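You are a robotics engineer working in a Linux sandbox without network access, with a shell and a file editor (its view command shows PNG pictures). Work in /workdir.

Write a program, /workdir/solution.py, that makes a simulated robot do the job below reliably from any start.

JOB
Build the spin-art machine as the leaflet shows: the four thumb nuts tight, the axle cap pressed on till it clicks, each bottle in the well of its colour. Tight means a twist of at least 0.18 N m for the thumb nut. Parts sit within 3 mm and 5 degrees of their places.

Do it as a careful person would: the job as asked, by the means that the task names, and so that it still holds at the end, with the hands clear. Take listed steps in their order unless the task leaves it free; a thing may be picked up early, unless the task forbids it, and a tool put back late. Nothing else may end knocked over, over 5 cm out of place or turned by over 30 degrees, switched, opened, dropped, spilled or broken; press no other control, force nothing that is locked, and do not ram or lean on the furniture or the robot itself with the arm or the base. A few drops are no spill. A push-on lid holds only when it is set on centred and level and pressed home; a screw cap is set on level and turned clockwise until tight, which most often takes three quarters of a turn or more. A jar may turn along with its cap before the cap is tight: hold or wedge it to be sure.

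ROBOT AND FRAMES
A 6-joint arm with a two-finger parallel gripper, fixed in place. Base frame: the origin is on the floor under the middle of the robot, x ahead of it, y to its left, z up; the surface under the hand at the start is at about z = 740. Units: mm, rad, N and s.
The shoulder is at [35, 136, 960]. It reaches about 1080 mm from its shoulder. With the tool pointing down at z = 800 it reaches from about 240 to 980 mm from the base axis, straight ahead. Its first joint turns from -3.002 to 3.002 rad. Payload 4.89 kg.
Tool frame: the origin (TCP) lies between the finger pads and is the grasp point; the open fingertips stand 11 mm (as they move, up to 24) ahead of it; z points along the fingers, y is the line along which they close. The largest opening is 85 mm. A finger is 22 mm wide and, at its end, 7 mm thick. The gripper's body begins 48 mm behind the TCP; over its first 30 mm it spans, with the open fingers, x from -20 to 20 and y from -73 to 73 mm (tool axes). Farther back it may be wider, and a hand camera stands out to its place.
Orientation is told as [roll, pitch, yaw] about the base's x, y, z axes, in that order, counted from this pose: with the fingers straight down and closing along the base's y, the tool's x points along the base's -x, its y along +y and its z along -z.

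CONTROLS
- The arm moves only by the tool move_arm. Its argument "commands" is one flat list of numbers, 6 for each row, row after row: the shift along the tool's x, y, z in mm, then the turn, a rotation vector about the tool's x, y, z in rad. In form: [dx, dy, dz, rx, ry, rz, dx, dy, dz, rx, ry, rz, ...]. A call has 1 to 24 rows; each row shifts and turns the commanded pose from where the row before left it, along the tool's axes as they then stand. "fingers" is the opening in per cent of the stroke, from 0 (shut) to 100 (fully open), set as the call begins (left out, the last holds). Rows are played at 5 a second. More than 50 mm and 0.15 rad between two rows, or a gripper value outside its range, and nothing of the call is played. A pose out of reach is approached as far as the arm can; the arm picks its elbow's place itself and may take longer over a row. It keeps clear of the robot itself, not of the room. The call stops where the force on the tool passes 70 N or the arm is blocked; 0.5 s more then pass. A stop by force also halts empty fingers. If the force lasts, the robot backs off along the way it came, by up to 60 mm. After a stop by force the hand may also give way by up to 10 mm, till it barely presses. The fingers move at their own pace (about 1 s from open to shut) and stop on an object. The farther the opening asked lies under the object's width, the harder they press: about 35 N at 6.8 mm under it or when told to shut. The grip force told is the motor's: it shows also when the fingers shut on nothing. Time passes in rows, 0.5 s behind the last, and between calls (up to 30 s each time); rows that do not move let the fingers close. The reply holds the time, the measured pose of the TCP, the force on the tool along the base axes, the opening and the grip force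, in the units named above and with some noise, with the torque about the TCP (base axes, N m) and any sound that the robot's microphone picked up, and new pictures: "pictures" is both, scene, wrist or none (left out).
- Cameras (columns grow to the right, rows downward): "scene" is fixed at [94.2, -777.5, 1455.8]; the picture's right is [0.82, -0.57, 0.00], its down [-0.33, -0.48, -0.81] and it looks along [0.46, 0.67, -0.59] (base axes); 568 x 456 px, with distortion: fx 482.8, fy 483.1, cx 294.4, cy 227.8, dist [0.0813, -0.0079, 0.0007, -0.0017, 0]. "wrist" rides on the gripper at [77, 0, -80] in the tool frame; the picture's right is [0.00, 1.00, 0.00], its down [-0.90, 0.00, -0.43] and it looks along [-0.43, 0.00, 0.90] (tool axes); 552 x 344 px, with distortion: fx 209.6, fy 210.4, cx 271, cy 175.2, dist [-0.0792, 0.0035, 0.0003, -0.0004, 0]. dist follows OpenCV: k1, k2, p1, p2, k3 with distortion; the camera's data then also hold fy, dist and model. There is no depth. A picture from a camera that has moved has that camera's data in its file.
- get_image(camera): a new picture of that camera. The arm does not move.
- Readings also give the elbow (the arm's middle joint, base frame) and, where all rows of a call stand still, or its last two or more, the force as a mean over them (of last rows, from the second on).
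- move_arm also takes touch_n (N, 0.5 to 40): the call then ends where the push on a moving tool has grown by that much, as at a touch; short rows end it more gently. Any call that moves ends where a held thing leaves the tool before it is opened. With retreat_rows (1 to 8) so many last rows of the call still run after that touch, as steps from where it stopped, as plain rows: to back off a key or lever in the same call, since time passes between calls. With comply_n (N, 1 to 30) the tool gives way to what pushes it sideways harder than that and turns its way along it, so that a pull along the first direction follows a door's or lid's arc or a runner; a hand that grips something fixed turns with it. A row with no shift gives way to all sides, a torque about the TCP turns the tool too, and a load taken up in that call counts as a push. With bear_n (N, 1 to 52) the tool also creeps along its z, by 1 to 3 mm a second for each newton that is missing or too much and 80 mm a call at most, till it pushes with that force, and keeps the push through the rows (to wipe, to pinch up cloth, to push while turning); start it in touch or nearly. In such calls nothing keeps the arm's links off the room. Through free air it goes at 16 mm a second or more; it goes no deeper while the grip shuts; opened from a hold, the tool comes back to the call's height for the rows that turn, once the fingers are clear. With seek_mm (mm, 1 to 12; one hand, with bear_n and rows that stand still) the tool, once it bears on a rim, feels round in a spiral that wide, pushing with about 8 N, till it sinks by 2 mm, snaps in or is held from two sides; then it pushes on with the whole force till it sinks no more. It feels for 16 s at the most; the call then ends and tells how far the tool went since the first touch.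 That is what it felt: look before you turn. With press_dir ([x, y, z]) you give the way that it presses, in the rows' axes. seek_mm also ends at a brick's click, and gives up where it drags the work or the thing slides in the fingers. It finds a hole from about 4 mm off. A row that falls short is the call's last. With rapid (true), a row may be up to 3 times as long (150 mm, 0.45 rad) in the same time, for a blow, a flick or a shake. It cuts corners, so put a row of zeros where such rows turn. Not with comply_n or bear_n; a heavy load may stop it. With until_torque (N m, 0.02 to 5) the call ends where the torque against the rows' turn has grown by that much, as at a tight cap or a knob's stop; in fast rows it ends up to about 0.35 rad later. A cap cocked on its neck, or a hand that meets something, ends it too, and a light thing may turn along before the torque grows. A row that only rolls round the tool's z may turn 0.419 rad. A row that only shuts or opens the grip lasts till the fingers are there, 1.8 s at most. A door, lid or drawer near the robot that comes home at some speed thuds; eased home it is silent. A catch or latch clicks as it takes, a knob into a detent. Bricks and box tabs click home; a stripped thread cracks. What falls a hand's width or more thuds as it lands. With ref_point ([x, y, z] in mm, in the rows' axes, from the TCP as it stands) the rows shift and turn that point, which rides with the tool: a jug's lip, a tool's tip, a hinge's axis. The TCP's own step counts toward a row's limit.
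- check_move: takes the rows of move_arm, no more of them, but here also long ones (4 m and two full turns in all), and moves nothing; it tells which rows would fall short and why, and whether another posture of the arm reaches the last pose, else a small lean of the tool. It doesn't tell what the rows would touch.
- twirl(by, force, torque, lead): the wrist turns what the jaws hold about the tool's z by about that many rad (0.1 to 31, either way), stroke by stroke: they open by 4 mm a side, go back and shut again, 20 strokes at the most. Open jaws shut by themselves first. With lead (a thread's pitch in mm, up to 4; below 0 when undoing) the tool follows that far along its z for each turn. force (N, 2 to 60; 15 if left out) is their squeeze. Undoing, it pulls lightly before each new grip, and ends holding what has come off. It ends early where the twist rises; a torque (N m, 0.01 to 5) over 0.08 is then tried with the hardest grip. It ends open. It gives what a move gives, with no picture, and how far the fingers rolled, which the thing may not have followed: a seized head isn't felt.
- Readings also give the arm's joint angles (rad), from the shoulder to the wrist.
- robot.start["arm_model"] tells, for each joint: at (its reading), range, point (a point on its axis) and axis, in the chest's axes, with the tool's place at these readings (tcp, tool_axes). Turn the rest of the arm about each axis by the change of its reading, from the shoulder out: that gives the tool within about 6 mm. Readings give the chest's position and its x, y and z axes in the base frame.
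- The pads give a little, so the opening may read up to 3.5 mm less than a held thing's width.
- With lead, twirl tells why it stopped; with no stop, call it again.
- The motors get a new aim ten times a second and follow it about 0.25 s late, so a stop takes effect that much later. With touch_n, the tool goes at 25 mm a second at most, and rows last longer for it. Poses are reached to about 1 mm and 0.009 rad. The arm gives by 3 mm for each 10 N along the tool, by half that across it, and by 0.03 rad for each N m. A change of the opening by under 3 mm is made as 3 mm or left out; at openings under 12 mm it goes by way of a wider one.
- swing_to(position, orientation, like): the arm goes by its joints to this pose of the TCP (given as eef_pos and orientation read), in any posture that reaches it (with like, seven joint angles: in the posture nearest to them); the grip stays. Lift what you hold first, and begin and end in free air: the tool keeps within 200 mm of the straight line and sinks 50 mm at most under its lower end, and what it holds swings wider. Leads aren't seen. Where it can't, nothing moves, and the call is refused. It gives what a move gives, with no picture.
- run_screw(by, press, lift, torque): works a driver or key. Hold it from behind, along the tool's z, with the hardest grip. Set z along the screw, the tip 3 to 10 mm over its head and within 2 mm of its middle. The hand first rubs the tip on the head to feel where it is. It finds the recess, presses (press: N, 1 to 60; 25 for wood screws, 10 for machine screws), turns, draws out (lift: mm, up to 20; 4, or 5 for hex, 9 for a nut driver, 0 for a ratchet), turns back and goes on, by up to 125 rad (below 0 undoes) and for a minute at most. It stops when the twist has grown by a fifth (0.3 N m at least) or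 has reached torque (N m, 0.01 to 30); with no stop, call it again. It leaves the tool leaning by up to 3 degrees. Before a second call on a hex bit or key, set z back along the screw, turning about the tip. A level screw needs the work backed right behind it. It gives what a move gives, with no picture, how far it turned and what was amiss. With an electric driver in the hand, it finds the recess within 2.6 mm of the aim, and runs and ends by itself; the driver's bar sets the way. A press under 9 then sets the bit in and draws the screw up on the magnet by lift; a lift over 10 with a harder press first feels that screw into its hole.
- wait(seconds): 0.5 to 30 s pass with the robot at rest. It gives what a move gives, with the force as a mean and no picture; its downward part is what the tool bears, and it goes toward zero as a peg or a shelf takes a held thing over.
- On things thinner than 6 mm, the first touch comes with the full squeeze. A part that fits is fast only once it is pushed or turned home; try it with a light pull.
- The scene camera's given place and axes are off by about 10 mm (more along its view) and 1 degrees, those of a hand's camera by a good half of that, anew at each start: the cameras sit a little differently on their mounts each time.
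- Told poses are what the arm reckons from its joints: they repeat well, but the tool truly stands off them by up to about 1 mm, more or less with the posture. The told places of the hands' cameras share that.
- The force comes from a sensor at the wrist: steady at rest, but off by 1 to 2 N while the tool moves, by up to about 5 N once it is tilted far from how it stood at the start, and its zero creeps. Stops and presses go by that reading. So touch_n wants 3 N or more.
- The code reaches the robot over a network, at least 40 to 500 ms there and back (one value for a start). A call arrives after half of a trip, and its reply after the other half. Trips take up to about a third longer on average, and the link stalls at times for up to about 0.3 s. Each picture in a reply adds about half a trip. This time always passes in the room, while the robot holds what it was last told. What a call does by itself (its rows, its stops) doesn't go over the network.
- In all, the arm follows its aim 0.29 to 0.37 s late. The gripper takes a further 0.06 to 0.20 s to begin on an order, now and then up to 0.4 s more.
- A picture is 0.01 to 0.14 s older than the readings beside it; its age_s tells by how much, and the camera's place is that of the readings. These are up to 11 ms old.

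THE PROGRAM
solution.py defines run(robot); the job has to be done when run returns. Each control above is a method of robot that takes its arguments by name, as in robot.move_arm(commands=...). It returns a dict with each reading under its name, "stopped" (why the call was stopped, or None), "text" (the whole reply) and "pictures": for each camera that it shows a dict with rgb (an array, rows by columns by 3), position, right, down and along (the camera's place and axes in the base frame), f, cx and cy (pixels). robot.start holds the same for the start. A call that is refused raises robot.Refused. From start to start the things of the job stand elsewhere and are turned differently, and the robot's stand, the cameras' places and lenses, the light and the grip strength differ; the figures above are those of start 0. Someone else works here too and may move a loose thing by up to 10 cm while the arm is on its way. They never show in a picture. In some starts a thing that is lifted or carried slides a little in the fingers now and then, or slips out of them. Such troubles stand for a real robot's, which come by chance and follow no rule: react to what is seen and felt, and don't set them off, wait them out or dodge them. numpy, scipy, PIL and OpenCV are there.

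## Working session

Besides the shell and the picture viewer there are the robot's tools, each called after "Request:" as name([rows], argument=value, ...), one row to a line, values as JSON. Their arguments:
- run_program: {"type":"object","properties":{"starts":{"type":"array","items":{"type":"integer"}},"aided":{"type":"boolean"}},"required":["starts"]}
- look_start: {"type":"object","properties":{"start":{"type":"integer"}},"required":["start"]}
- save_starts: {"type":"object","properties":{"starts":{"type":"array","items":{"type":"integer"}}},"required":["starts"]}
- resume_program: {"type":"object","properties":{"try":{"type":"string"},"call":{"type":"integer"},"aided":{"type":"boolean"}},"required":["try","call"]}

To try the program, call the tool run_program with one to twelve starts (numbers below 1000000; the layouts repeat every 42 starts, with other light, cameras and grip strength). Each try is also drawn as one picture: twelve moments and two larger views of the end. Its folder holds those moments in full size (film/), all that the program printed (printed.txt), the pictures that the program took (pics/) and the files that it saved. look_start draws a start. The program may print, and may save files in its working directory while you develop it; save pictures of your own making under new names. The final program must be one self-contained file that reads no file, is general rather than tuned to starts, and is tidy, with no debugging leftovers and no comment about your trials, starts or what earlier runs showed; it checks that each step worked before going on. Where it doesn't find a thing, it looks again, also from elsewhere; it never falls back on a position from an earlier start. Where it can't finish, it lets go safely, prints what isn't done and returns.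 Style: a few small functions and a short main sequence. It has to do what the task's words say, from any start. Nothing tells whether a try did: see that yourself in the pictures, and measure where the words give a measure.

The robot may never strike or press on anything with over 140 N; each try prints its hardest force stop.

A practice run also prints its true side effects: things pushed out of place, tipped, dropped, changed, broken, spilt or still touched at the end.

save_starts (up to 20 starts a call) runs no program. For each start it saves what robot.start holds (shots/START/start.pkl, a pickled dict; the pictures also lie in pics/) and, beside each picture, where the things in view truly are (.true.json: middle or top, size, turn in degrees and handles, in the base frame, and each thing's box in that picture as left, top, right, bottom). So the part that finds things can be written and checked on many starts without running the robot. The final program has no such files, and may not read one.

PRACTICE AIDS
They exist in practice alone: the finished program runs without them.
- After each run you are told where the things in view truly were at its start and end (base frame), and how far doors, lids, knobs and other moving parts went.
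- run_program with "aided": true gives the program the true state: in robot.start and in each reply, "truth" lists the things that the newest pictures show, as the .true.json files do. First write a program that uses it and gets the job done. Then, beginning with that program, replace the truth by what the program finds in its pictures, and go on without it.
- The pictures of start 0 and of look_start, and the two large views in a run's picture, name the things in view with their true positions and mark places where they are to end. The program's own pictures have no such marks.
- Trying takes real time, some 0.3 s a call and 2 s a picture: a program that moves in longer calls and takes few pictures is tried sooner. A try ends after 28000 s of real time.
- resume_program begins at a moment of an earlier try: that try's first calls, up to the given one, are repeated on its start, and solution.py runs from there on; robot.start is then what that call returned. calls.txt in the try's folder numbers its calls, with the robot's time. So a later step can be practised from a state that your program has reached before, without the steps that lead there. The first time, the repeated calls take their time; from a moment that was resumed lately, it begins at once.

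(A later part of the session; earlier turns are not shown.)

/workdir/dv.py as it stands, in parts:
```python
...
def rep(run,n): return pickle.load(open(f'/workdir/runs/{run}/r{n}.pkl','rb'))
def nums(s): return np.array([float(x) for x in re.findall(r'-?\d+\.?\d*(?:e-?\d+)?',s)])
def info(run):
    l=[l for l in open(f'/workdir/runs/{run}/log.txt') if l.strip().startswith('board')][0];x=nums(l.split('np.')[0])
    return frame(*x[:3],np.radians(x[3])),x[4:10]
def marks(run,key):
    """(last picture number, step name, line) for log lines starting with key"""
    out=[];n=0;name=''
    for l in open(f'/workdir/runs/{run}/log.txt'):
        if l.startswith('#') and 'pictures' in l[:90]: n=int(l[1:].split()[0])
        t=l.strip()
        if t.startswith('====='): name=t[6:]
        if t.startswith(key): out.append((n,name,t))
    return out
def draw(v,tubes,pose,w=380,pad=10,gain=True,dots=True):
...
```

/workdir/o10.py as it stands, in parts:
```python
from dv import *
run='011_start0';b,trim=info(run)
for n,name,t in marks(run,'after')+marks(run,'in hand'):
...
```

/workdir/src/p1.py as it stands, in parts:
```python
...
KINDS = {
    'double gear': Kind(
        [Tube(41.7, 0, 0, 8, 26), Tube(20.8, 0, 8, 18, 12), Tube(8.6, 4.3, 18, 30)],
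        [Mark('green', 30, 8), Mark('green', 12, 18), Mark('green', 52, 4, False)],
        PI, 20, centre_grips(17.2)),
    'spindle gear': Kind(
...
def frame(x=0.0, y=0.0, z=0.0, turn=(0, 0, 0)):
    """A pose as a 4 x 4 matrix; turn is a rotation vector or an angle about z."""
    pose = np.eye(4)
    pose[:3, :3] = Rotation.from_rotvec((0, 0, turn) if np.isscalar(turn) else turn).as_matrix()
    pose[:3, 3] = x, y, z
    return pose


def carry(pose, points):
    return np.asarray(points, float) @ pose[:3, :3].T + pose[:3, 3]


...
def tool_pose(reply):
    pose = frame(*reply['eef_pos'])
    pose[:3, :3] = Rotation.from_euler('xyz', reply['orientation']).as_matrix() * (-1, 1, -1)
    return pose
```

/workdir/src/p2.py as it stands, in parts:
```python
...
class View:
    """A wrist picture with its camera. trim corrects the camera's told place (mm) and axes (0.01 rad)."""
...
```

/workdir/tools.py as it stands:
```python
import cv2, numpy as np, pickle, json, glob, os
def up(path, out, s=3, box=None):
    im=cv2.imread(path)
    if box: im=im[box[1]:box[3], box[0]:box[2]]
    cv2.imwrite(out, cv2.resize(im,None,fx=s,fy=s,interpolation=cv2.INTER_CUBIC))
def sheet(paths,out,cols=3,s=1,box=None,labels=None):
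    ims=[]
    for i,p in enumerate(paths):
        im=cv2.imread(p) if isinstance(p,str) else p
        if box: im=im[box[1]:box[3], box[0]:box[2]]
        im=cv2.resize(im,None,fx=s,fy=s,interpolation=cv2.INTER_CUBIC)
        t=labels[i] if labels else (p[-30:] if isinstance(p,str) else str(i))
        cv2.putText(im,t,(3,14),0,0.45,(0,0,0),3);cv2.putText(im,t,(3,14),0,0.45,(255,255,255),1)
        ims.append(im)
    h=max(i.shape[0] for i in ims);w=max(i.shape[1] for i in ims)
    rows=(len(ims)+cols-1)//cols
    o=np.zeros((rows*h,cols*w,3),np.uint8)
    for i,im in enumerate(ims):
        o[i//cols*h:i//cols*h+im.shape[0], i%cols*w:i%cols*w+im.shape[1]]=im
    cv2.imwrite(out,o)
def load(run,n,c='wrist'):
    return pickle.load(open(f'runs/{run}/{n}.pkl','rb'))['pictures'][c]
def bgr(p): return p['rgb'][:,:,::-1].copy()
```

View /workdir/runs/012_start3/film.png

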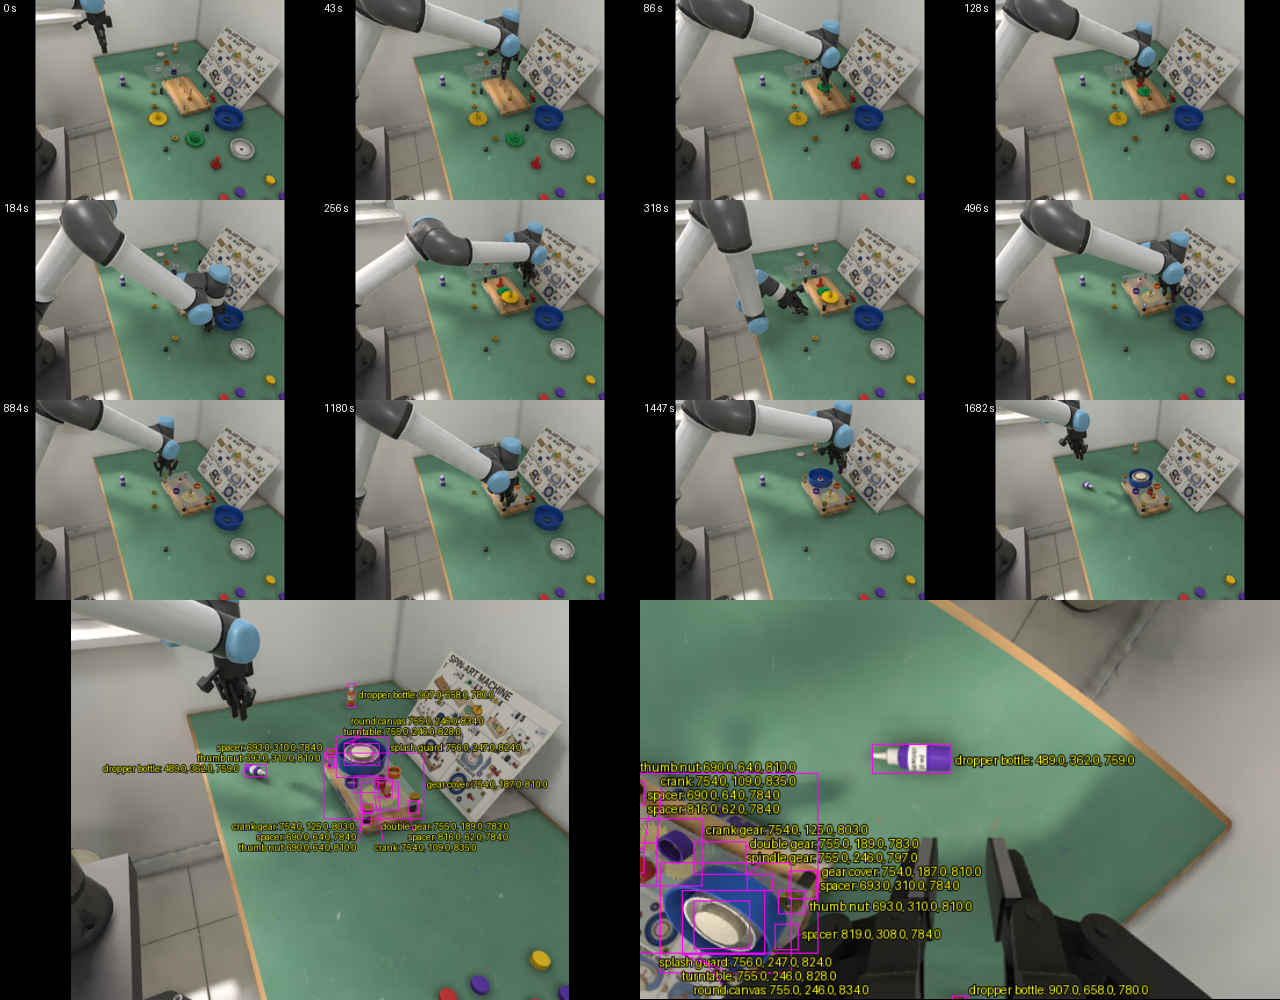

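```bash
cd /workdir; ls -l --time-style=full-iso runs/012_start3/{state0,state8,state12,state17}.pkl runs/012_start3/film.png runs/012_start0/{state0,state8,state12}.pkl runs/012_start0/film.png | cut -c30-; grep -v '^#' runs/012_start3/log.txt | grep -v -E '^ +(sight|fit|STATE|width|close|plan|seat)' | cut -c1-210 | sed 's/; the commanded pose is now the measured one//; s/stopped in row 2: it sank and bears again, or is held from two sides/sank/; s/ion: .*1.0\]\] |//' | tail -n +48; grep -h "left the tool" -B2 runs/012_start*/log.txt | grep '^#' | cut -c1-300; grep -h "heard" runs/012_start*/log.txt | cut -c1-400
```

```text
923 1970-01-01 00:00:00.000000000 +0000 runs/012_start0/film.png
742 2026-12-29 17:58:30.273237404 +0000 runs/012_start0/state0.pkl
744 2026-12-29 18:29:03.535763605 +0000 runs/012_start0/state12.pkl
744 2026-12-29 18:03:49.993753696 +0000 runs/012_start0/state8.pkl
918 1970-01-01 00:00:00.000000000 +0000 runs/012_start3/film.png
742 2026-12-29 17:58:28.217879424 +0000 runs/012_start3/state0.pkl
744 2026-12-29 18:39:15.718979112 +0000 runs/012_start3/state12.pkl
744 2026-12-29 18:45:19.699848951 +0000 runs/012_start3/state17.pkl
744 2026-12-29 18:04:58.882372399 +0000 runs/012_start3/state8.pkl
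    track [-0.59 -1.81] 0.28 116 [758.44 187.05]
    after [-1.19 -0.29] -0.2 0.5 [0.96]
    ===== thumb nut
    in hand [ 0.38 -1.   27.76] change [-0.06 -0.58 -0.02] [ 0.01 -0.06 -0.  ] 0.58
    RESULT thumb nut gap 5.8 of 12 [ 0.49 -0.26] [-0.7, -0.5, 1.0] [-0.02, -0.11, -0.01]
    TWIRL gap 4.1 None  fingers rolled: 18.5 | strokes: 7
    TWIRL gap 2.8 None n: [-0.1, -0.0, 960.0] | chest axes: [[1.0, 0.0, 0.0], [0.0, 1.0, 0.0], [0.0, 0.0, 1.0]] | fingers rolled: 15.708 | strokes: 6
    TWIRL gap 2.3 None on: [-0.1, -0.0, 960.0] | chest axes: [[1.0, 0.0, 0.0], [0.0, 1.0, 0.0], [0.0, 0.0, 1.0]] | fingers rolled: 7.278 | strokes: 8
    TWIRL gap 2.3 the twist at the wrist rose to the torque asked for .0, 0.0], [0.0, 0.0, 1.0]] | fingers rolled: 1.484 | strokes: 4 | stopped: the twist at the wrist rose to the torque asked for
    track [-0.03 -0.24] -0.09 126 [758.4  186.81]
    after [1.07 0.9 ] -0.8 0.72 [0.96]
    ===== thumb nut
    in hand [-0.7  -0.23 27.97] change [-0.08 -0.59 -0.01] [0.   0.19 0.01] 0.71
    RESULT thumb nut gap 5.8 of 12 [-0.06  0.34] [-1.0, 0.4, 2.2] [-0.04, -0.15, 0.0]
    TWIRL gap 4.1 None n: [-0.1, -0.0, 960.0] | chest axes: [[1.0, 0.0, 0.0], [0.0, 1.0, 0.0], [0.0, 0.0, 1.0]] | fingers rolled: 17.977 | strokes: 7
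    TWIRL gap 1.2 None n: [-0.1, -0.0, 960.0] | chest axes: [[1.0, 0.0, 0.0], [0.0, 1.0, 0.0], [0.0, 0.0, 1.0]] | fingers rolled: 15.708 | strokes: 6
    TWIRL gap 1.2 None on: [-0.1, -0.0, 960.0] | chest axes: [[1.0, 0.0, 0.0], [0.0, 1.0, 0.0], [0.0, 0.0, 1.0]] | fingers rolled: 8.325 | strokes: 7
    TWIRL gap 1.0 None on: [-0.1, -0.0, 960.0] | chest axes: [[1.0, 0.0, 0.0], [0.0, 1.0, 0.0], [0.0, 0.0, 1.0]] | fingers rolled: 13.09 | strokes: 8
    track [-0.46 -0.25] 0.21 118 [757.94 186.56]
    after [-0.52 -0.57] -3.3 0.42 [1.]
    ===== thumb nut
    in hand [ 0.04 -0.93 27.64] change [-0.1  -1.33 -0.14] [0.13 0.09 0.01] 0.62
    RESULT thumb nut gap 5.8 of 12 [-0.39  0.06] [-0.9, -0.2, 2.6] [0.02, -0.2, 0.04]
    TWIRL gap 2.2 None n: [-0.1, -0.0, 960.0] | chest axes: [[1.0, 0.0, 0.0], [0.0, 1.0, 0.0], [0.0, 0.0, 1.0]] | fingers rolled: 18.326 | strokes: 7
    TWIRL gap 1.3 None n: [-0.1, -0.0, 960.0] | chest axes: [[1.0, 0.0, 0.0], [0.0, 1.0, 0.0], [0.0, 0.0, 1.0]] | fingers rolled: 15.708 | strokes: 6
    TWIRL gap 1.9 None on: [-0.1, -0.0, 960.0] | chest axes: [[1.0, 0.0, 0.0], [0.0, 1.0, 0.0], [0.0, 0.0, 1.0]] | fingers rolled: 8.168 | strokes: 8
    TWIRL gap 2.0 the twist at the wrist rose to the torque asked for .0, 0.0], [0.0, 0.0, 1.0]] | fingers rolled: 3.456 | strokes: 4 | stopped: the twist at the wrist rose to the torque asked for
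    track [-0.44  0.16] -0.17 114 [757.51 186.72]
    after [ 0.44 -0.25] -7.4 0.63 [1.]
    ===== thumb nut
    in hand [ 0.12 -0.54 30.13] change [-0.03 -0.63  2.04] [ 0.04 -0.05  0.  ] 0.8
    RESULT thumb nut gap 9.7 of 12 [ 0.34 -0.09] [-1.0, 0.1, 1.7] [0.01, -0.16, 0.01]
    TWIRL gap 8.1 None n: [-0.1, -0.0, 960.0] | chest axes: [[1.0, 0.0, 0.0], [0.0, 1.0, 0.0], [0.0, 0.0, 1.0]] | fingers rolled: 16.755 | strokes: 6
    TWIRL gap 5.4 None n: [-0.1, -0.0, 960.0] | chest axes: [[1.0, 0.0, 0.0], [0.0, 1.0, 0.0], [0.0, 0.0, 1.0]] | fingers rolled: 15.708 | strokes: 7
    TWIRL gap 8.1 the grip shut on nothing : [[1.0, 0.0, 0.0], [0.0, 1.0, 0.0], [0.0, 0.0, 1.0]] | fingers rolled: 1.868 | strokes: 2 | stopped: the grip shut on nothing
    track [0.05 0.27] 0.02 119 [757.56 187.  ]
    after [-1.18  0.63] -10.6 0.65 [1.]
    ===== splash guard
    in hand [ 0.27  1.27 27.57] change [0.12 1.4  0.28] [0.44 0.28 0.  ] 0.36
    RESULT splash guard gap 11.4 of 22 [-0.47 -0.17] [-1.1, -0.1, 2.5] [0.02, -0.19, 0.01]
    SEEK gap -0.6 [-1.67  3.43] sank
    track [ 0.2  -0.56] -0.1 58 [757.76 186.43]
    after [-1.04  0.71] -2.7 0.71 [1.]
    ===== turntable
    in hand [ -0.32 -44.35  32.92] change [ 0.18  0.44 -2.45] [-0.09  0.01  0.21] 0.7
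    RESULT turntable gap 2.0 of 28 [0.18 1.41] [-2.2, -0.1, 3.2] [0.03, -0.13, -0.04]
    track [0.51 0.52] -0.07 61 [758.27 186.96]
    after [-0.92 -0.37] 4.7 0.46 [0.97]
    ===== canvas
    aside [598. 192.]
    gap 0.2999999999999545
    in hand [-0.84 -0.8  24.45] change [-0.05 -0.51 -0.43] [ 0.05 -0.1  -0.  ] 0.66
    RESULT canvas gap 2.4 of 12 [ 0.36 -0.1 ] [-0.5, -0.5, 2.1] [0.08, -0.11, 0.02]
    track [-0.5  -0.06] 0.12 56 [757.77 186.9 ]
    after [-0.95  0.56] 12.6 0.65 [0.47]
    ===== crank
    aside [582. 192.]
    gap -2.2737367544323206e-13
    in hand [-0.51  0.63 26.63] change [-0.07  0.57 -1.66] [-0.01  0.03  0.27] 0.56
    RESULT crank gap 3.4 of 25.5 [-0.24  0.39] [-1.0, -0.4, 2.3] [0.11, -0.17, 0.01]
    SEEK gap 2.8 [-2.14 -0.41] sank
    SEEK gap 2.2 [-4.54 -1.41] sank
    track [-2.5  -1.61] -0.91 41 [755.27 185.28]
    track [-2.22 -1.71] -0.95 66 [755.55 185.19]
    after [ 0.85 -0.5 ] -0.5 0.51 [0.97]
    ===== axle cap
    in hand [-0.9  -0.61 32.18] change [-0.12 -0.85  3.4 ] [-0.05 -0.15  0.01] 0.92
    RESULT axle cap gap 6.7 of 10 [ 0.4  -0.11] [-1.7, -0.7, 1.6] [0.12, -0.25, 0.01]
    PRESS gap 0.2 elbow: [314.1, 3.0, 1301.1]
joints allow a turn about the tool's z of: [4.538, -1.396]
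chest position: [-0.6, -0.0, 960.0]
chest axes: [[1.0, 0.0, 0.0006], [0.0, 1.0, 0.0001], [-0.0006, -0.0001, 1.0]]
    top gap 8.8
    top gap 6.2 elbow: [311.9, 2.9, 1302.0]
joints allow a turn about the tool's z of: [4.538, -1.396]
chest position: [-0.9, -0.1, 960.1]
chest axes: [[1.0, 0.0, 0.0009], [0.0, 1.0, 0.0003], [-0.0009, -0.0003, 1.0]]
    track [-2.59  1.63] 0.45 43 [752.96 186.82]
    track [0.29 0.07] 0.01 69 [755.84 185.26]
    after [ 3.32 -1.51] -0.0 0.78 [0.99]
    ===== purple bottle
    TROUBLE stopped in row 5: the held thing left the tool
#327 move_arm n=3 {'fingers': 25.88} -> t=1295.5 p=[423.9, 33.6, 769.4] o=[-0.003, 0.093, -1.302] F=[-0.85, -0.63, 0.74] T=[0.09, -0.13, 0.01] w=30.0 g=34.0 stop=None 
#328 move_arm n=15 {} -> t=1298.3 p=[538.4, -1.3, 955.7] o=[-0.004, 0.084, -1.487] F=[-2.2, 0.0, 0.7] T=[-0.01, -0.32, -0.01] w=21.8 g=0.1 stop=stopped in row 11: the held thing left the tool; the commanded pose is now the measured one heard: thud
#385 move_arm n=3 {'fingers': 28.24} -> t=1680.0 p=[471.0, 404.0, 792.6] o=[0.003, 0.0, 0.522] F=[-1.98, -0.53, 1.88] T=[0.06, -0.35, 0.01] w=26.7 g=5.2 stop=None 
#386 move_arm n=18 {} -> t=1681.5 p=[470.9, 404.6, 934.1] o=[-0.002, 0.004, 0.522] F=[-1.6, -0.3, 1.0] T=[0.06, -0.22, 0.0] w=22.3 g=0.0 stop=stopped in row 5: the held thing left the tool; the commanded pose is now the measured one 
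#328 move_arm n=15 {} -> t=1298.3 p=[538.4, -1.3, 955.7] o=[-0.004, 0.084, -1.487] F=[-2.2, 0.0, 0.7] T=[-0.01, -0.32, -0.01] w=21.8 g=0.1 stop=stopped in row 11: the held thing left the tool; the commanded pose is now the measured one heard: thud
```

```bash
cd /workdir; grep -n twirl runs/012_start0/log.txt | cut -c1-330; cat runs/012_start0/calls.txt | sed -n '150,165p' | cut -c1-200
```

```text
293:#182 twirl n=0 {'by': 31, 'force': 15, 'torque': 0.25, 'lead': 1} -> t=465.1 p=[670.9, -85.3, 835.6] o=[-0.016, 0.014, -2.957] F=[-0.1, -0.22, 0.85] T=[0.05, 0.03, 0.0] w=38.2 g=0.0 stop=None fingers rolled: 18.675 | strokes: 7
295:#183 twirl n=0 {'by': 31, 'force': 15, 'torque': 0.25, 'lead': 1} -> t=531.0 p=[670.4, -85.1, 833.4] o=[-0.011, 0.011, -2.95] F=[-0.32, -0.56, 0.59] T=[0.09, -0.08, -0.01] w=38.2 g=0.1 stop=None fingers rolled: 15.708 | strokes: 6
344:#212 twirl n=0 {'by': 31, 'force': 15, 'torque': 0.25, 'lead': 1} -> t=653.9 p=[545.6, 161.4, 836.5] o=[-0.005, 0.0, -2.613] F=[0.14, -0.19, 0.0] T=[0.03, -0.01, 0.01] w=38.2 g=0.2 stop=None fingers rolled: 18.151 | strokes: 7
346:#213 twirl n=0 {'by': 31, 'force': 15, 'torque': 0.25, 'lead': 1} -> t=719.0 p=[545.0, 161.1, 834.6] o=[-0.021, 0.005, -2.607] F=[-1.05, -1.9, 0.14] T=[0.29, -0.14, 0.0] w=38.2 g=0.0 stop=None fingers rolled: 15.708 | strokes: 6
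348:#214 twirl n=0 {'by': 31, 'force': 15, 'torque': 0.25, 'lead': 1} -> t=756.0 p=[544.8, 161.1, 833.8] o=[0.014, -0.005, 0.599] F=[-0.72, -1.32, 0.3] T=[0.23, -0.1, 0.01] w=38.2 g=0.0 stop=the twist at the wrist rose to the torque asked for fingers rolled: 3.927 | strokes: 4 | stopped: the twist at the wrist rose to the torque
376:#229 twirl n=0 {'by': 31, 'force': 15, 'torque': 0.25, 'lead': 1} -> t=850.6 p=[544.6, -84.7, 837.4] o=[-0.007, -0.001, -3.138] F=[-0.57, -0.94, -0.15] T=[0.12, -0.1, 0.03] w=38.2 g=0.0 stop=None fingers rolled: 18.675 | strokes: 7
378:#230 twirl n=0 {'by': 31, 'force': 15, 'torque': 0.25, 'lead': 1} -> t=915.5 p=[544.7, -84.9, 836.7] o=[-0.005, 0.014, -3.133] F=[-1.13, -0.93, 0.18] T=[0.1, -0.16, 0.01] w=38.2 g=0.0 stop=None fingers rolled: 15.708 | strokes: 6
380:#231 twirl n=0 {'by': 31, 'force': 15, 'torque': 0.25, 'lead': 1} -> t=951.0 p=[543.8, -84.6, 836.7] o=[0.014, -0.003, -0.595] F=[-0.27, -0.73, -0.04] T=[0.11, -0.02, -0.01] w=38.2 g=0.0 stop=the twist at the wrist rose to the torque asked for fingers rolled: 3.491 | strokes: 4 | stopped: the twist at the wrist rose to the t
412:#250 twirl n=0 {'by': 31, 'force': 15, 'torque': 0.25, 'lead': 1} -> t=1045.0 p=[670.8, 160.5, 843.3] o=[-0.002, 0.005, -2.608] F=[-0.5, -0.96, 0.51] T=[0.18, -0.11, 0.02] w=38.2 g=0.0 stop=None fingers rolled: 13.439 | strokes: 5
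414:#251 twirl n=0 {'by': 31, 'force': 15, 'torque': 0.25, 'lead': 1} -> t=1101.8 p=[670.9, 160.4, 844.8] o=[-0.003, -0.016, 0.529] F=[0.0, 0.4, 0.3] T=[-0.05, -0.02, 0.02] w=0.0 g=28.4 stop=the grip shut on nothing fingers rolled: 9.425 | strokes: 4 | stopped: the grip shut on nothing
150 344.0 s move_arm
151 345.0 s move_arm
152 346.7 s move_arm
153 348.5 s move_arm
154 349.5 s move_arm
155 351.4 s move_arm
156 356.9 s move_arm
157 357.9 s move_arm
158 359.0 s move_arm
159 360.0 s move_arm
160 361.1 s move_arm
161 362.1 s move_arm
162 363.1 s move_arm
163 368.8 s move_arm
164 370.4 s move_arm
165 372.0 s move_arm
```

```bash
cd /workdir; cat > o11.py <<'E'
from dv import *
ims=[];lab=[]
for run,sel in (('012_start0',[0,10,11]),('012_start3',[10,11,16])):
    C=marks(run,'close');H=marks(run,'in hand')
    for i in sel:
        n,name,t=H[i];c=max(m[0] for m in C if m[0]<n)
        for k in (c,n):
            im=rep(run,k)['pictures']['wrist']['rgb'][130:290,190:350,::-1].astype(np.float32)
            ims.append(np.uint8(255*np.clip(im/np.percentile(im,99.5),0,1)**.7));lab.append(f'{run[-2:]} {k} {name}')
sheet(ims,'v/a.png',4,2.2,labels=lab)
E
python o11.py
```

```text
(no output)
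```

View /workdir/v/a.png

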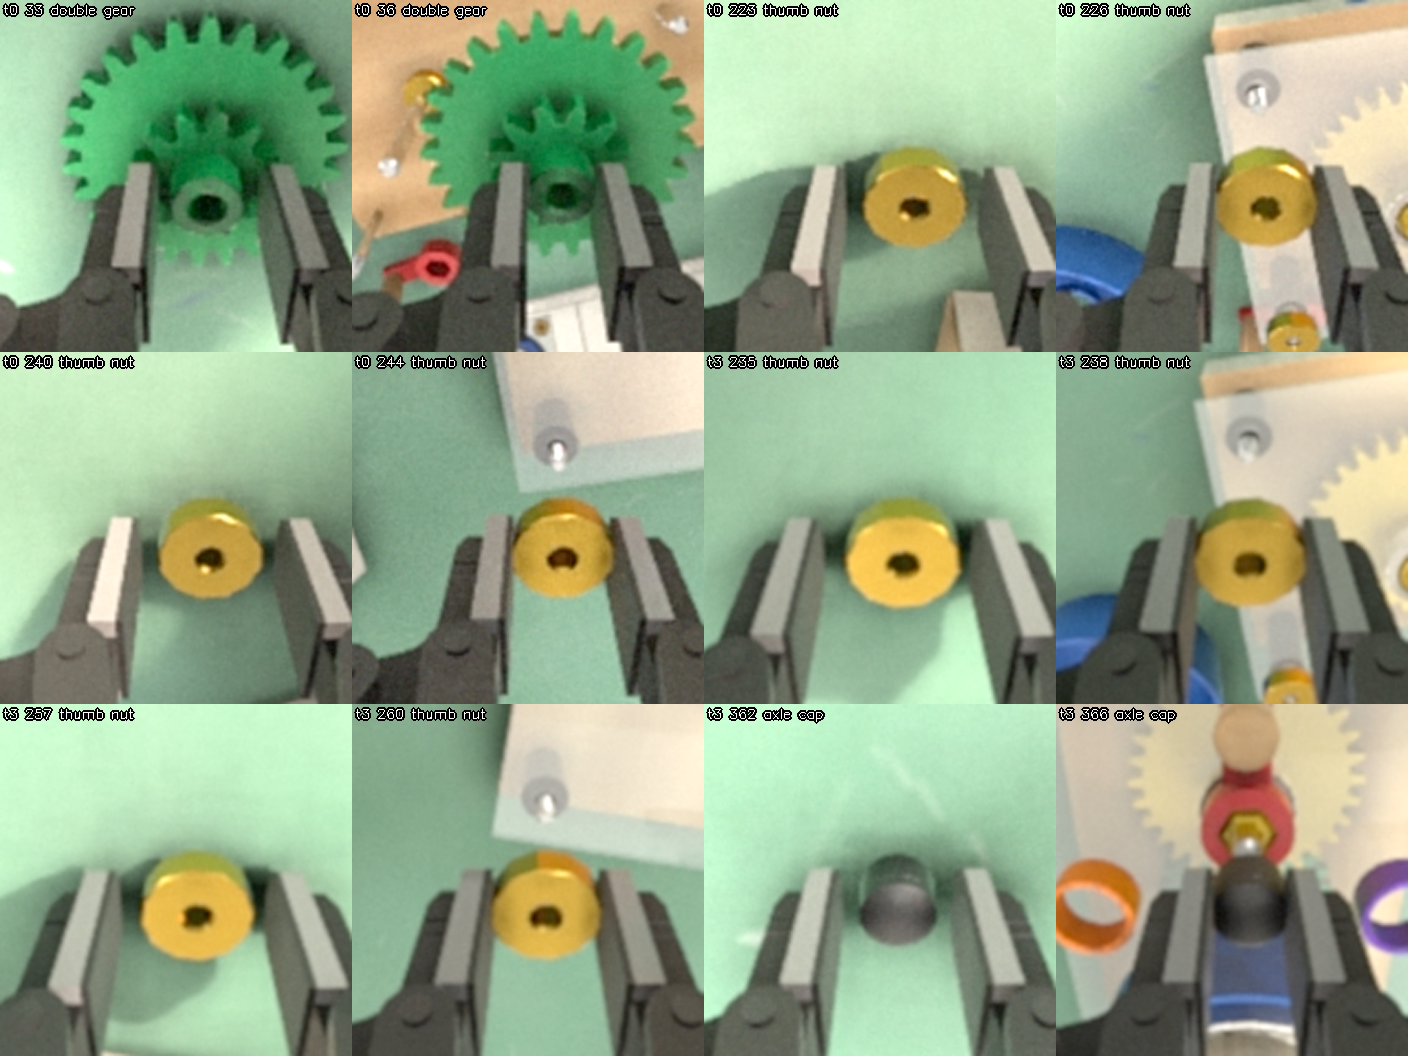

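```bash
cd /workdir; cat > o11.py <<'E'
from dv import *
ims=[];lab=[]
for run,sel in (('012_start0',[3,10,11]),('012_start3',[3,11,16])):
    C=marks(run,'close');H=marks(run,'in hand');b,trim=info(run)
    for i in sel:
        n,name,t=H[i];c=max([m for m in C if m[0]<n])
        for k,x in ((c[0],nums(c[2])[3:6]),(n,nums(t)[:3])):
            v=View(rep(run,k),trim);pose=frame(*carry(v.tool,x))
            ims.append(draw(v,KINDS[name].tubes,pose,330,8));lab.append(f'{run[-2:]} {k} {name}')
sheet(ims,'v/a.png',4,1,labels=lab)
E
python o11.py
```

```text
(no output)
```

View /workdir/v/a.png

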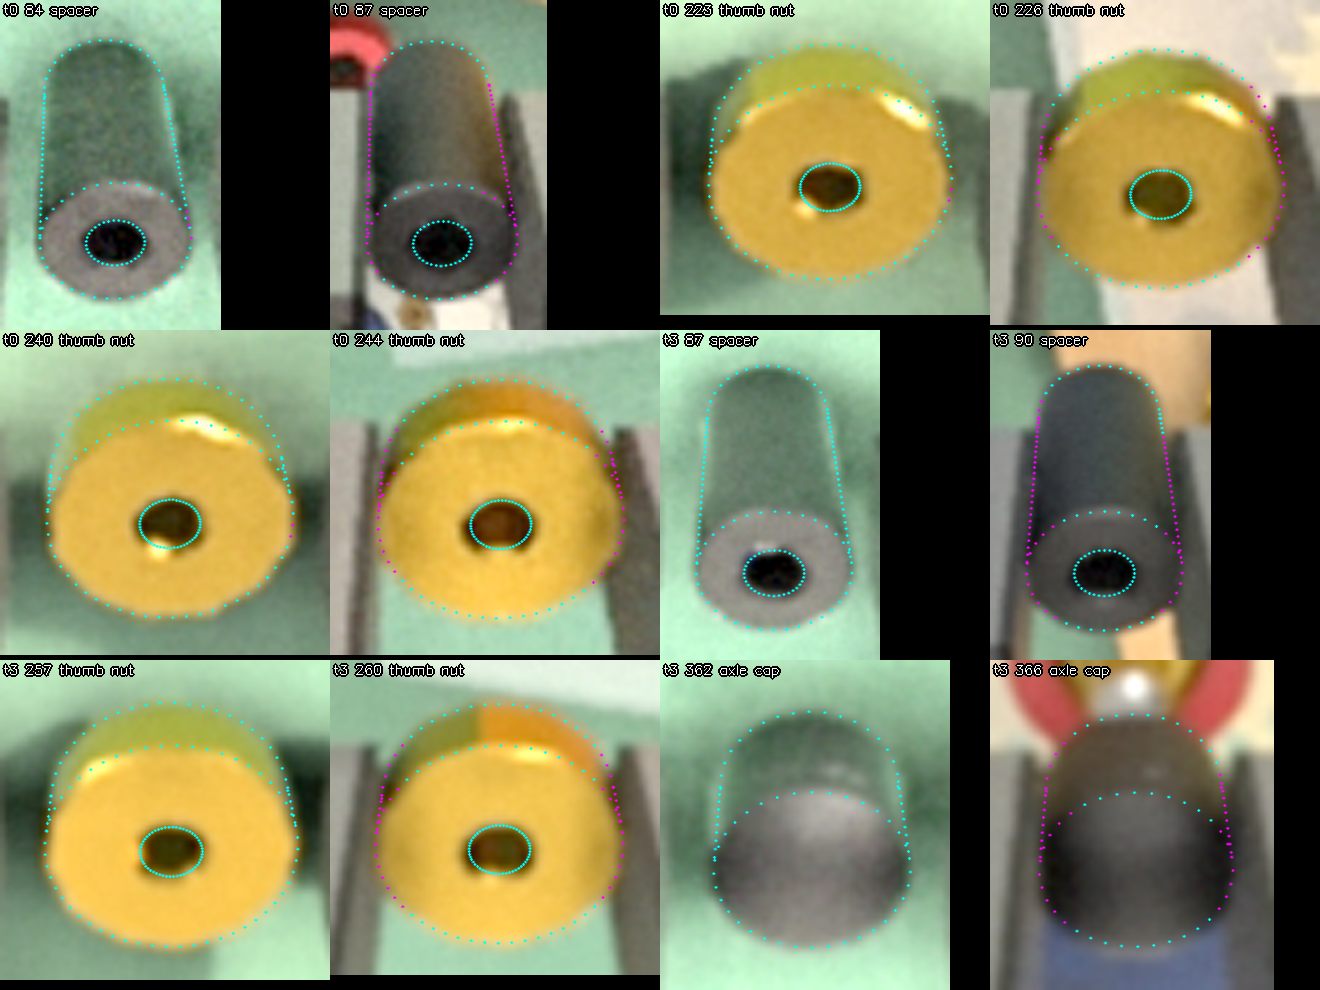

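```bash
cd /workdir; cat > o11.py <<'E'
from dv import *
for run,ks in (('012_start0',[84,87,223,226,240,244]),('012_start3',[87,90,257,260,362,366])):
    b,trim=info(run)
    for k in ks:
        r=rep(run,k);v=View(r,trim);T=np.linalg.inv(v.tool)
        print(run,k,carry(T,v.picture['position']),np.degrees(Rotation.from_matrix(v.told@v.tool[:3,:3]).as_rotvec()),r['eef_pos'],r['orientation'],v.picture['age_s'],r['width'])
E
python o11.py; grep -E '^#(36[0-9]|25[6-9]|26[0-3]) ' runs/012_start3/log.txt | cut -c1-220
```

```text
012_start0 84 [ 76.12  -0.31 -78.6 ] [ 20.11  19.93 -88.39] [739.8, 128.5, 776.5] [0.002, 0.004, -0.269] 0.038 27.7
012_start0 87 [ 76.72  -0.83 -78.85] [ 20.1   19.97 -88.46] [670.8, -83.6, 894.9] [0.002, 0.002, 0.353] 0.039 17.9
012_start0 223 [ 76.12  -0.5  -78.81] [ 20.01  19.96 -88.46] [491.4, -117.1, 768.7] [0.0, -0.004, 0.072] 0.037 35.5
012_start0 226 [ 76.22  -0.04 -78.95] [ 20.03  19.96 -88.46] [546.0, -85.2, 887.0] [0.002, -0.002, -0.171] 0.028 25.7
012_start0 240 [ 76.18   0.26 -79.01] [ 19.93  19.92 -88.42] [454.5, -13.8, 768.9] [0.0, -0.004, -0.524] 0.043 35.5
012_start0 244 [ 77.56  -0.84 -78.9 ] [ 20.04  20.11 -88.4 ] [672.6, 161.0, 885.8] [0.002, 0.0, 1.4] 0.028 25.7
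012_start3 87 [ 75.89  -0.47 -78.48] [ 20.06  20.09 -88.4 ] [752.6, -65.9, 776.5] [0.002, -0.005, -0.349] 0.024 28.1
012_start3 90 [ 77.22  -0.81 -78.97] [ 19.79  19.97 -88.53] [823.2, 66.7, 894.1] [0.003, -0.006, 1.397] 0.05 17.1
012_start3 257 [ 76.55  -0.68 -78.8 ] [ 19.92  20.05 -88.44] [612.0, 271.3, 767.8] [-0.002, 0.0, 0.267] 0.032 36.0
012_start3 260 [ 77.78  -0.67 -78.75] [ 19.92  19.99 -88.46] [820.7, 310.6, 884.7] [0.002, 0.002, 1.752] 0.022 25.5
012_start3 362 [ 75.95  -0.21 -78.43] [ 20.14  20.09 -88.41] [536.2, -100.1, 768.5] [-0.002, -0.003, -0.529] 0.03 27.3
012_start3 366 [ 77.63  -0.67 -78.38] [ 19.92  20.05 -88.45] [753.9, 123.5, 886.9] [-0.002, -0.001, 1.55] 0.052 17.7
#256 move_arm n=5 {'touch_n': 5} -> t=1222.8 p=[612.1, 271.3, 767.7] o=[-0.002, 0.0, 0.267] F=[-1.9, 0.0, 1.8] T=[0.03, -0.28, 0.03] w=36.0 g=0.0 stop=None 
#257 move_arm n=1 {'pictures': 'wrist'} -> t=1223.7 p=[612.0, 271.3, 767.8] o=[-0.002, 0.0, 0.267] F=[-1.79, -0.1, 1.99] T=[0.03, -0.29, 0.04] w=36.0 g=0.1 stop=None 
#258 move_arm n=3 {'fingers': 21.18} -> t=1225.6 p=[612.0, 271.2, 767.9] o=[0.005, -0.005, 0.267] F=[-1.84, -0.03, 1.82] T=[0.05, -0.25, 0.03] w=25.5 g=21.3 stop=None 
#259 move_arm n=22 {} -> t=1230.8 p=[820.7, 310.6, 884.6] o=[0.002, 0.002, 1.752] F=[-1.5, 0.3, 1.7] T=[-0.02, -0.22, 0.01] w=25.5 g=21.8 stop=None 
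#260 move_arm n=1 {'pictures': 'wrist'} -> t=1231.7 p=[820.7, 310.6, 884.7] o=[0.002, 0.002, 1.752] F=[-1.44, 0.13, 1.61] T=[0.0, -0.2, 0.02] w=25.5 g=21.7 stop=None 
#261 move_arm n=2 {} -> t=1233.0 p=[819.5, 309.9, 850.2] o=[0.002, 0.002, 1.752] F=[-0.7, 0.0, 2.0] T=[0.02, -0.11, 0.02] w=25.5 g=21.1 stop=None 
#262 move_arm n=10 {'touch_n': 8} -> t=1235.1 p=[819.8, 309.9, 843.5] o=[0.002, 0.002, 1.752] F=[-1.0, 0.1, 1.7] T=[0.01, -0.16, 0.01] w=25.2 g=21.2 stop=stopped in row 7: the force on the tool changed by as much as was 
#263 twirl n=0 {'by': 31, 'force': 15, 'torque': 0.25, 'lead': 1} -> t=1295.1 p=[819.7, 311.8, 841.9] o=[0.007, 0.002, -2.435] F=[-1.33, -0.38, 2.19] T=[0.06, -0.21, 0.02] w=38.3 g=0.1 stop=None fingers rolled: 16.755 | 
#360 move_arm n=3 {} -> t=1621.0 p=[537.3, -101.2, 784.4] o=[-0.002, 0.005, -0.52] F=[-0.9, 0.0, 1.5] T=[0.02, -0.15, 0.02] w=27.3 g=0.1 stop=None 
#361 move_arm n=5 {'touch_n': 5} -> t=1622.7 p=[536.2, -100.1, 768.5] o=[-0.002, -0.005, -0.529] F=[-0.9, 0.0, 1.9] T=[0.02, -0.15, 0.01] w=27.3 g=0.1 stop=None 
#362 move_arm n=1 {'pictures': 'wrist'} -> t=1623.7 p=[536.2, -100.1, 768.5] o=[-0.002, -0.003, -0.529] F=[-1.0, -0.25, 1.76] T=[0.06, -0.19, 0.0] w=27.3 g=0.1 stop=None 
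#363 move_arm n=3 {'fingers': 11.29} -> t=1625.5 p=[536.2, -100.0, 768.5] o=[-0.002, -0.003, -0.529] F=[-0.99, -0.19, 1.8] T=[0.11, -0.18, 0.0] w=17.7 g=18.4 stop=None 
#364 move_arm n=24 {} -> t=1631.1 p=[754.8, 123.3, 955.2] o=[-0.002, -0.002, 1.552] F=[-1.4, -0.7, 0.9] T=[0.11, -0.23, 0.02] w=17.7 g=18.0 stop=None 
#365 move_arm n=3 {} -> t=1632.5 p=[754.0, 123.5, 886.8] o=[-0.003, -0.001, 1.55] F=[-1.9, -0.2, 2.1] T=[0.03, -0.28, 0.04] w=17.7 g=18.6 stop=None 
#366 move_arm n=1 {'pictures': 'wrist'} -> t=1633.4 p=[753.9, 123.5, 886.9] o=[-0.002, -0.001, 1.55] F=[-1.64, -0.34, 2.04] T=[0.04, -0.23, 0.04] w=17.7 g=18.1 stop=None 
#367 move_arm n=1 {} -> t=1634.5 p=[754.4, 123.5, 874.6] o=[-0.004, -0.002, 1.559] F=[-1.7, -0.4, 1.6] T=[0.07, -0.26, 0.01] w=17.7 g=18.3 stop=None 
#368 move_arm n=9 {'touch_n': 8} -> t=1636.7 p=[754.5, 123.2, 867.6] o=[-0.002, -0.002, 1.559] F=[-1.7, -0.7, 1.6] T=[0.12, -0.25, 0.01] w=17.7 g=18.6 stop=stopped in row 8: the force on the tool changed by as much as wa
#369 move_arm n=10 {'bear_n': 20} -> t=1639.4 p=[753.9, 123.3, 861.1] o=[-0.002, -0.002, 1.559] F=[-6.11, -0.49, 15.36] T=[0.13, -0.06, 0.02] w=17.7 g=18.5 stop=None 
```

```bash
cd /workdir; cat > o11.py <<'E'
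from dv import *
for run in ('012_start0','012_start3','011_start0','009_start8'):
    ks=sorted(int(re.findall(r'r(\d+)\.pkl',f)[0]) for f in glob.glob(f'runs/{run}/r*.pkl'))
    A=[];Y=[];I=[];Rr=[]
    for k in ks:
        r=rep(run,k);p=r['pictures']['wrist'];T=tool_pose(r)
        C=np.array([p['right'],p['down'],p['along']]);Rr.append(Rotation.from_matrix(C@T[:3,:3]))
        I.append((k,r['eef_pos'],r['orientation'],C,np.array(p['position'])))
    M=Rotation.concatenate(Rr).mean();print(run,len(ks),'rot scatter mrad',((Rotation.concatenate(Rr)*M.inv()).as_rotvec()*1e3).std(0))
    for k,e,o,C,pos in I:
        R=C.T@M.as_matrix();A.append(np.c_[R,np.eye(3)]);Y.append(pos-e)
    x=np.linalg.lstsq(np.vstack(A),np.concatenate(Y),rcond=None)[0];res=np.array(Y)-np.array(A)@x
    print(x,'res',res.std(0))
    if run=='012_start3':
        for (k,e,o,C,pos),d in list(zip(I,res))[::4]: print(k,e,o,d+x[3:])
print(p['position'],p['right'])
E
python o11.py
```

```text
012_start0 79 rot scatter mrad [0.87 0.68 0.62]
[ 76.97  -0.05 -79.93   0.76  -0.45  -1.14] res [0.16 0.15 0.16]
012_start3 90 rot scatter mrad [1.2  0.88 0.65]
[ 76.97   0.11 -79.73   0.8   -0.78  -1.03] res [0.16 0.16 0.17]
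2 [559.5, 129.9, 1100.6] [0.0, 0.0, 0.0] [ 0.72 -0.53 -1.09]
10 [806.3, 195.3, 1019.9] [0.0, 0.0, 0.0] [ 0.82 -0.54 -1.19]
18 [756.3, 195.9, 890.2] [0.0, 0.0, 0.0] [ 0.81 -0.54 -1.  ]
30 [674.9, -96.5, 856.7] [0.004, 0.002, -0.695] [ 0.73 -0.51 -1.03]
48 [693.6, -233.9, 856.7] [0.0, 0.003, -0.698] [ 0.74 -0.84 -0.59]
65 [566.5, 77.9, 858.1] [-0.003, -0.003, -0.171] [ 0.86 -0.77 -0.87]
84 [751.2, -65.7, 857.9] [0.004, 0.004, -0.349] [ 0.72 -0.72 -0.89]
101 [649.8, 256.6, 858.2] [0.002, 0.0, -0.002] [ 0.85 -0.95 -0.94]
117 [907.9, 227.6, 858.5] [0.0, -0.002, 0.174] [ 0.95 -0.72 -1.22]
137 [986.0, 448.5, 857.8] [-0.002, 0.785, 3.14] [ 0.64 -1.03 -0.9 ]
155 [822.8, 312.7, 892.9] [0.012, -0.009, 1.22] [ 0.71 -0.86 -1.02]
174 [759.5, 248.0, 887.2] [0.002, 0.009, 0.009] [ 0.95 -0.7  -1.03]
193 [822.6, 63.3, 886.0] [0.005, -0.003, -0.002] [ 0.85 -1.06 -0.96]
215 [693.8, 309.0, 885.8] [-0.002, -0.002, -0.171] [ 0.91 -0.68 -0.8 ]
238 [695.6, 63.5, 886.9] [-0.004, 0.0, -0.16] [ 0.9  -0.98 -1.04]
260 [820.7, 310.6, 884.7] [0.002, 0.002, 1.752] [ 0.94 -0.77 -1.09]
277 [758.2, 248.0, 886.2] [-0.003, 0.0, 1.562] [ 0.87 -0.73 -1.22]
292 [742.5, 289.8, 892.4] [-0.003, -0.003, 0.264] [ 0.94 -0.78 -0.82]
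315 [597.4, 192.2, 858.7] [0.0, -0.003, 0.173] [ 0.8  -0.94 -1.18]
330 [890.3, 109.8, 857.7] [-0.003, 0.522, 1.326] [ 1.21 -0.82 -1.34]
347 [758.4, 126.2, 885.1] [-0.002, 0.001, -1.561] [ 0.63 -0.74 -0.95]
362 [536.2, -100.1, 768.5] [-0.002, -0.003, -0.529] [ 0.94 -0.77 -1.12]
381 [469.8, 401.7, 857.0] [-0.004, -0.005, 0.531] [ 0.82 -0.47 -1.35]
011_start0 92 rot scatter mrad [0.85 0.79 0.65]
[ 76.94  -0.03 -80.05   0.73  -0.43  -1.29] res [0.16 0.15 0.15]
009_start8 1 rot scatter mrad [0. 0. 0.]
[ 38.87  -0.3  -39.38 -38.95  -0.3   39.3 ] res [0. 0. 0.]
[ 482.1  129.1 1178.8] [0. 1. 0.]
```

```bash
cd /workdir; grep -E '^#(34[5-9]|35[0-7]|36[7-9]|37[0-9]) ' runs/012_start3/log.txt | cut -c1-250; python - <<'E'
from dv import *
run='012_start3'
ks=[353,355,366,377,379]
ks=[k for k in range(350,381) if glob.glob(f'runs/{run}/r{k}.pkl')];print(ks)
sheet([rep(run,k)['pictures']['wrist']['rgb'][...,::-1].copy() for k in ks[-4:]],'v/a.png',2,1.5,labels=[str(k) for k in ks[-4:]])
E
```

```text
#345 move_arm n=24 {} -> t=1577.3 p=[703.3, 147.0, 954.2] o=[-0.002, 0.004, -0.539] F=[-1.8, 0.3, 1.6] T=[-0.04, -0.27, 0.01] w=29.9 g=21.0 stop=None 
#346 move_arm n=11 {} -> t=1580.2 p=[758.4, 126.2, 885.2] o=[-0.002, 0.001, -1.561] F=[-1.7, 0.1, 1.8] T=[0.0, -0.25, 0.03] w=29.9 g=21.4 stop=None 
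#347 move_arm n=1 {'pictures': 'wrist'} -> t=1581.2 p=[758.4, 126.2, 885.1] o=[-0.002, 0.001, -1.561] F=[-1.48, -0.06, 1.9] T=[-0.02, -0.21, 0.03] w=29.9 g=21.1 stop=None 
#348 move_arm n=1 {} -> t=1582.3 p=[757.4, 126.4, 869.2] o=[-0.002, 0.001, -1.561] F=[-1.9, -0.3, 1.4] T=[0.06, -0.29, 0.03] w=29.9 g=21.6 stop=None 
#349 move_arm n=17 {'touch_n': 8} -> t=1586.4 p=[757.1, 126.8, 843.2] o=[-0.002, 0.001, -1.561] F=[-1.0, -0.4, 2.3] T=[0.11, -0.17, 0.01] w=29.9 g=21.3 stop=stopped in row 17: the force on the tool changed by as much as was asked; the commanded pose 
#350 move_arm n=2 {'bear_n': 10, 'seek_mm': 3} -> t=1593.2 p=[755.2, 126.0, 842.6] o=[0.009, 0.002, -1.567] F=[-1.83, 1.66, 9.04] T=[0.06, -0.12, 0.0] w=29.9 g=21.4 stop=stopped in row 2: it sank and bears again, or is held from two sides; the comman
#351 move_arm n=2 {'bear_n': 10, 'seek_mm': 3} -> t=1599.4 p=[752.8, 125.0, 842.0] o=[0.019, 0.009, -1.565] F=[-3.59, -0.56, 8.49] T=[0.13, -0.18, 0.01] w=29.9 g=22.1 stop=stopped in row 2: it sank and bears again, or is held from two sides; the comm
#352 move_arm n=3 {'fingers': 45.18} -> t=1600.9 p=[752.8, 125.1, 842.0] o=[0.019, 0.009, -1.565] F=[-1.38, -0.81, 1.36] T=[0.11, -0.19, 0.01] w=39.1 g=0.0 stop=None 
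#353 move_arm n=4 {} -> t=1602.5 p=[752.9, 125.4, 872.5] o=[0.021, 0.009, -1.565] F=[-1.8, -0.2, 1.2] T=[0.06, -0.27, 0.0] w=39.1 g=0.0 stop=None 
#354 move_arm n=19 {'fingers': 100.0} -> t=1607.0 p=[802.7, 186.8, 919.8] o=[0.001, 0.005, 0.0] F=[-1.4, 0.1, 1.4] T=[-0.02, -0.21, 0.02] w=85.3 g=0.0 stop=None 
#355 move_arm n=1 {'pictures': 'wrist'} -> t=1608.0 p=[802.7, 186.6, 920.0] o=[0.001, 0.003, 0.0] F=[-1.71, 0.02, 1.42] T=[-0.01, -0.25, 0.02] w=85.3 g=0.0 stop=None 
#356 move_arm n=14 {'fingers': 100.0} -> t=1611.7 p=[757.7, 187.2, 980.4] o=[0.002, -0.005, 1.197] F=[-1.49, -0.19, 1.47] T=[-0.01, -0.19, 0.01] w=85.3 g=0.0 stop=None 
#357 move_arm n=1 {'pictures': 'wrist'} -> t=1612.6 p=[757.7, 187.2, 980.3] o=[0.002, -0.005, 1.197] F=[-1.28, 0.15, 1.66] T=[0.01, -0.23, 0.0] w=85.3 g=0.1 stop=None 
#367 move_arm n=1 {} -> t=1634.5 p=[754.4, 123.5, 874.6] o=[-0.004, -0.002, 1.559] F=[-1.7, -0.4, 1.6] T=[0.07, -0.26, 0.01] w=17.7 g=18.3 stop=None 
#368 move_arm n=9 {'touch_n': 8} -> t=1636.7 p=[754.5, 123.2, 867.6] o=[-0.002, -0.002, 1.559] F=[-1.7, -0.7, 1.6] T=[0.12, -0.25, 0.01] w=17.7 g=18.6 stop=stopped in row 8: the force on the tool changed by as much as was asked; the commanded pose no
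#369 move_arm n=10 {'bear_n': 20} -> t=1639.4 p=[753.9, 123.3, 861.1] o=[-0.002, -0.002, 1.559] F=[-6.11, -0.49, 15.36] T=[0.13, -0.06, 0.02] w=17.7 g=18.5 stop=None 
#370 move_arm n=3 {'fingers': 30.82} -> t=1641.8 p=[753.8, 123.2, 861.3] o=[-0.002, -0.002, 1.559] F=[-1.27, -0.48, 2.18] T=[0.08, -0.18, 0.01] w=26.1 g=0.0 stop=None 
#371 move_arm n=4 {} -> t=1643.4 p=[754.1, 123.2, 883.0] o=[-0.004, -0.002, 1.559] F=[-2.2, -0.5, 0.9] T=[0.1, -0.33, 0.01] w=26.1 g=0.1 stop=None 
#372 move_arm n=1 {'fingers': 0.0} -> t=1644.9 p=[755.0, 123.7, 887.5] o=[-0.002, -0.002, 1.55] F=[-2.1, -0.4, 0.4] T=[0.06, -0.3, 0.0] w=0.0 g=17.3 stop=None 
#373 move_arm n=12 {'touch_n': 4} -> t=1647.2 p=[755.2, 124.1, 876.5] o=[-0.002, -0.002, 1.55] F=[-1.4, -0.9, 2.6] T=[0.17, -0.21, 0.02] w=0.0 g=17.1 stop=stopped in row 8: the force on the tool changed by as much as was asked; the commanded pose now
#374 move_arm n=15 {'bear_n': 50} -> t=1651.0 p=[762.5, 121.9, 873.9] o=[-0.03, 0.007, 1.548] F=[2.77, -1.91, 41.47] T=[-0.11, -0.4, 0.0] w=0.0 g=17.6 stop=None 
#375 move_arm n=1 {} -> t=1651.9 p=[751.4, 124.5, 875.4] o=[0.013, 0.0, 1.555] F=[2.6, -3.1, 28.9] T=[-0.01, -0.33, -0.02] w=0.0 g=12.7 stop=None 
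#376 move_arm n=18 {'fingers': 100.0} -> t=1656.3 p=[798.1, 186.8, 905.0] o=[0.005, 0.021, 0.002] F=[-1.1, -0.8, 1.5] T=[0.12, -0.16, 0.02] w=85.3 g=0.0 stop=None 
#377 move_arm n=1 {'pictures': 'wrist'} -> t=1657.2 p=[798.1, 186.9, 905.3] o=[0.005, 0.019, 0.003] F=[-1.31, -0.67, 2.01] T=[0.13, -0.17, 0.02] w=85.3 g=0.1 stop=None 
#378 move_arm n=15 {'fingers': 100.0} -> t=1661.1 p=[755.4, 185.6, 980.5] o=[0.005, -0.002, 1.195] F=[-0.99, -0.79, 0.94] T=[0.15, -0.09, 0.02] w=85.3 g=0.0 stop=None 
#379 move_arm n=1 {'pictures': 'wrist'} -> t=1662.0 p=[755.4, 185.6, 980.4] o=[0.005, 0.0, 1.195] F=[-1.0, -0.91, 1.08] T=[0.12, -0.09, 0.02] w=85.3 g=0.1 stop=None 
[355, 357, 359, 362, 366, 377, 379]
```

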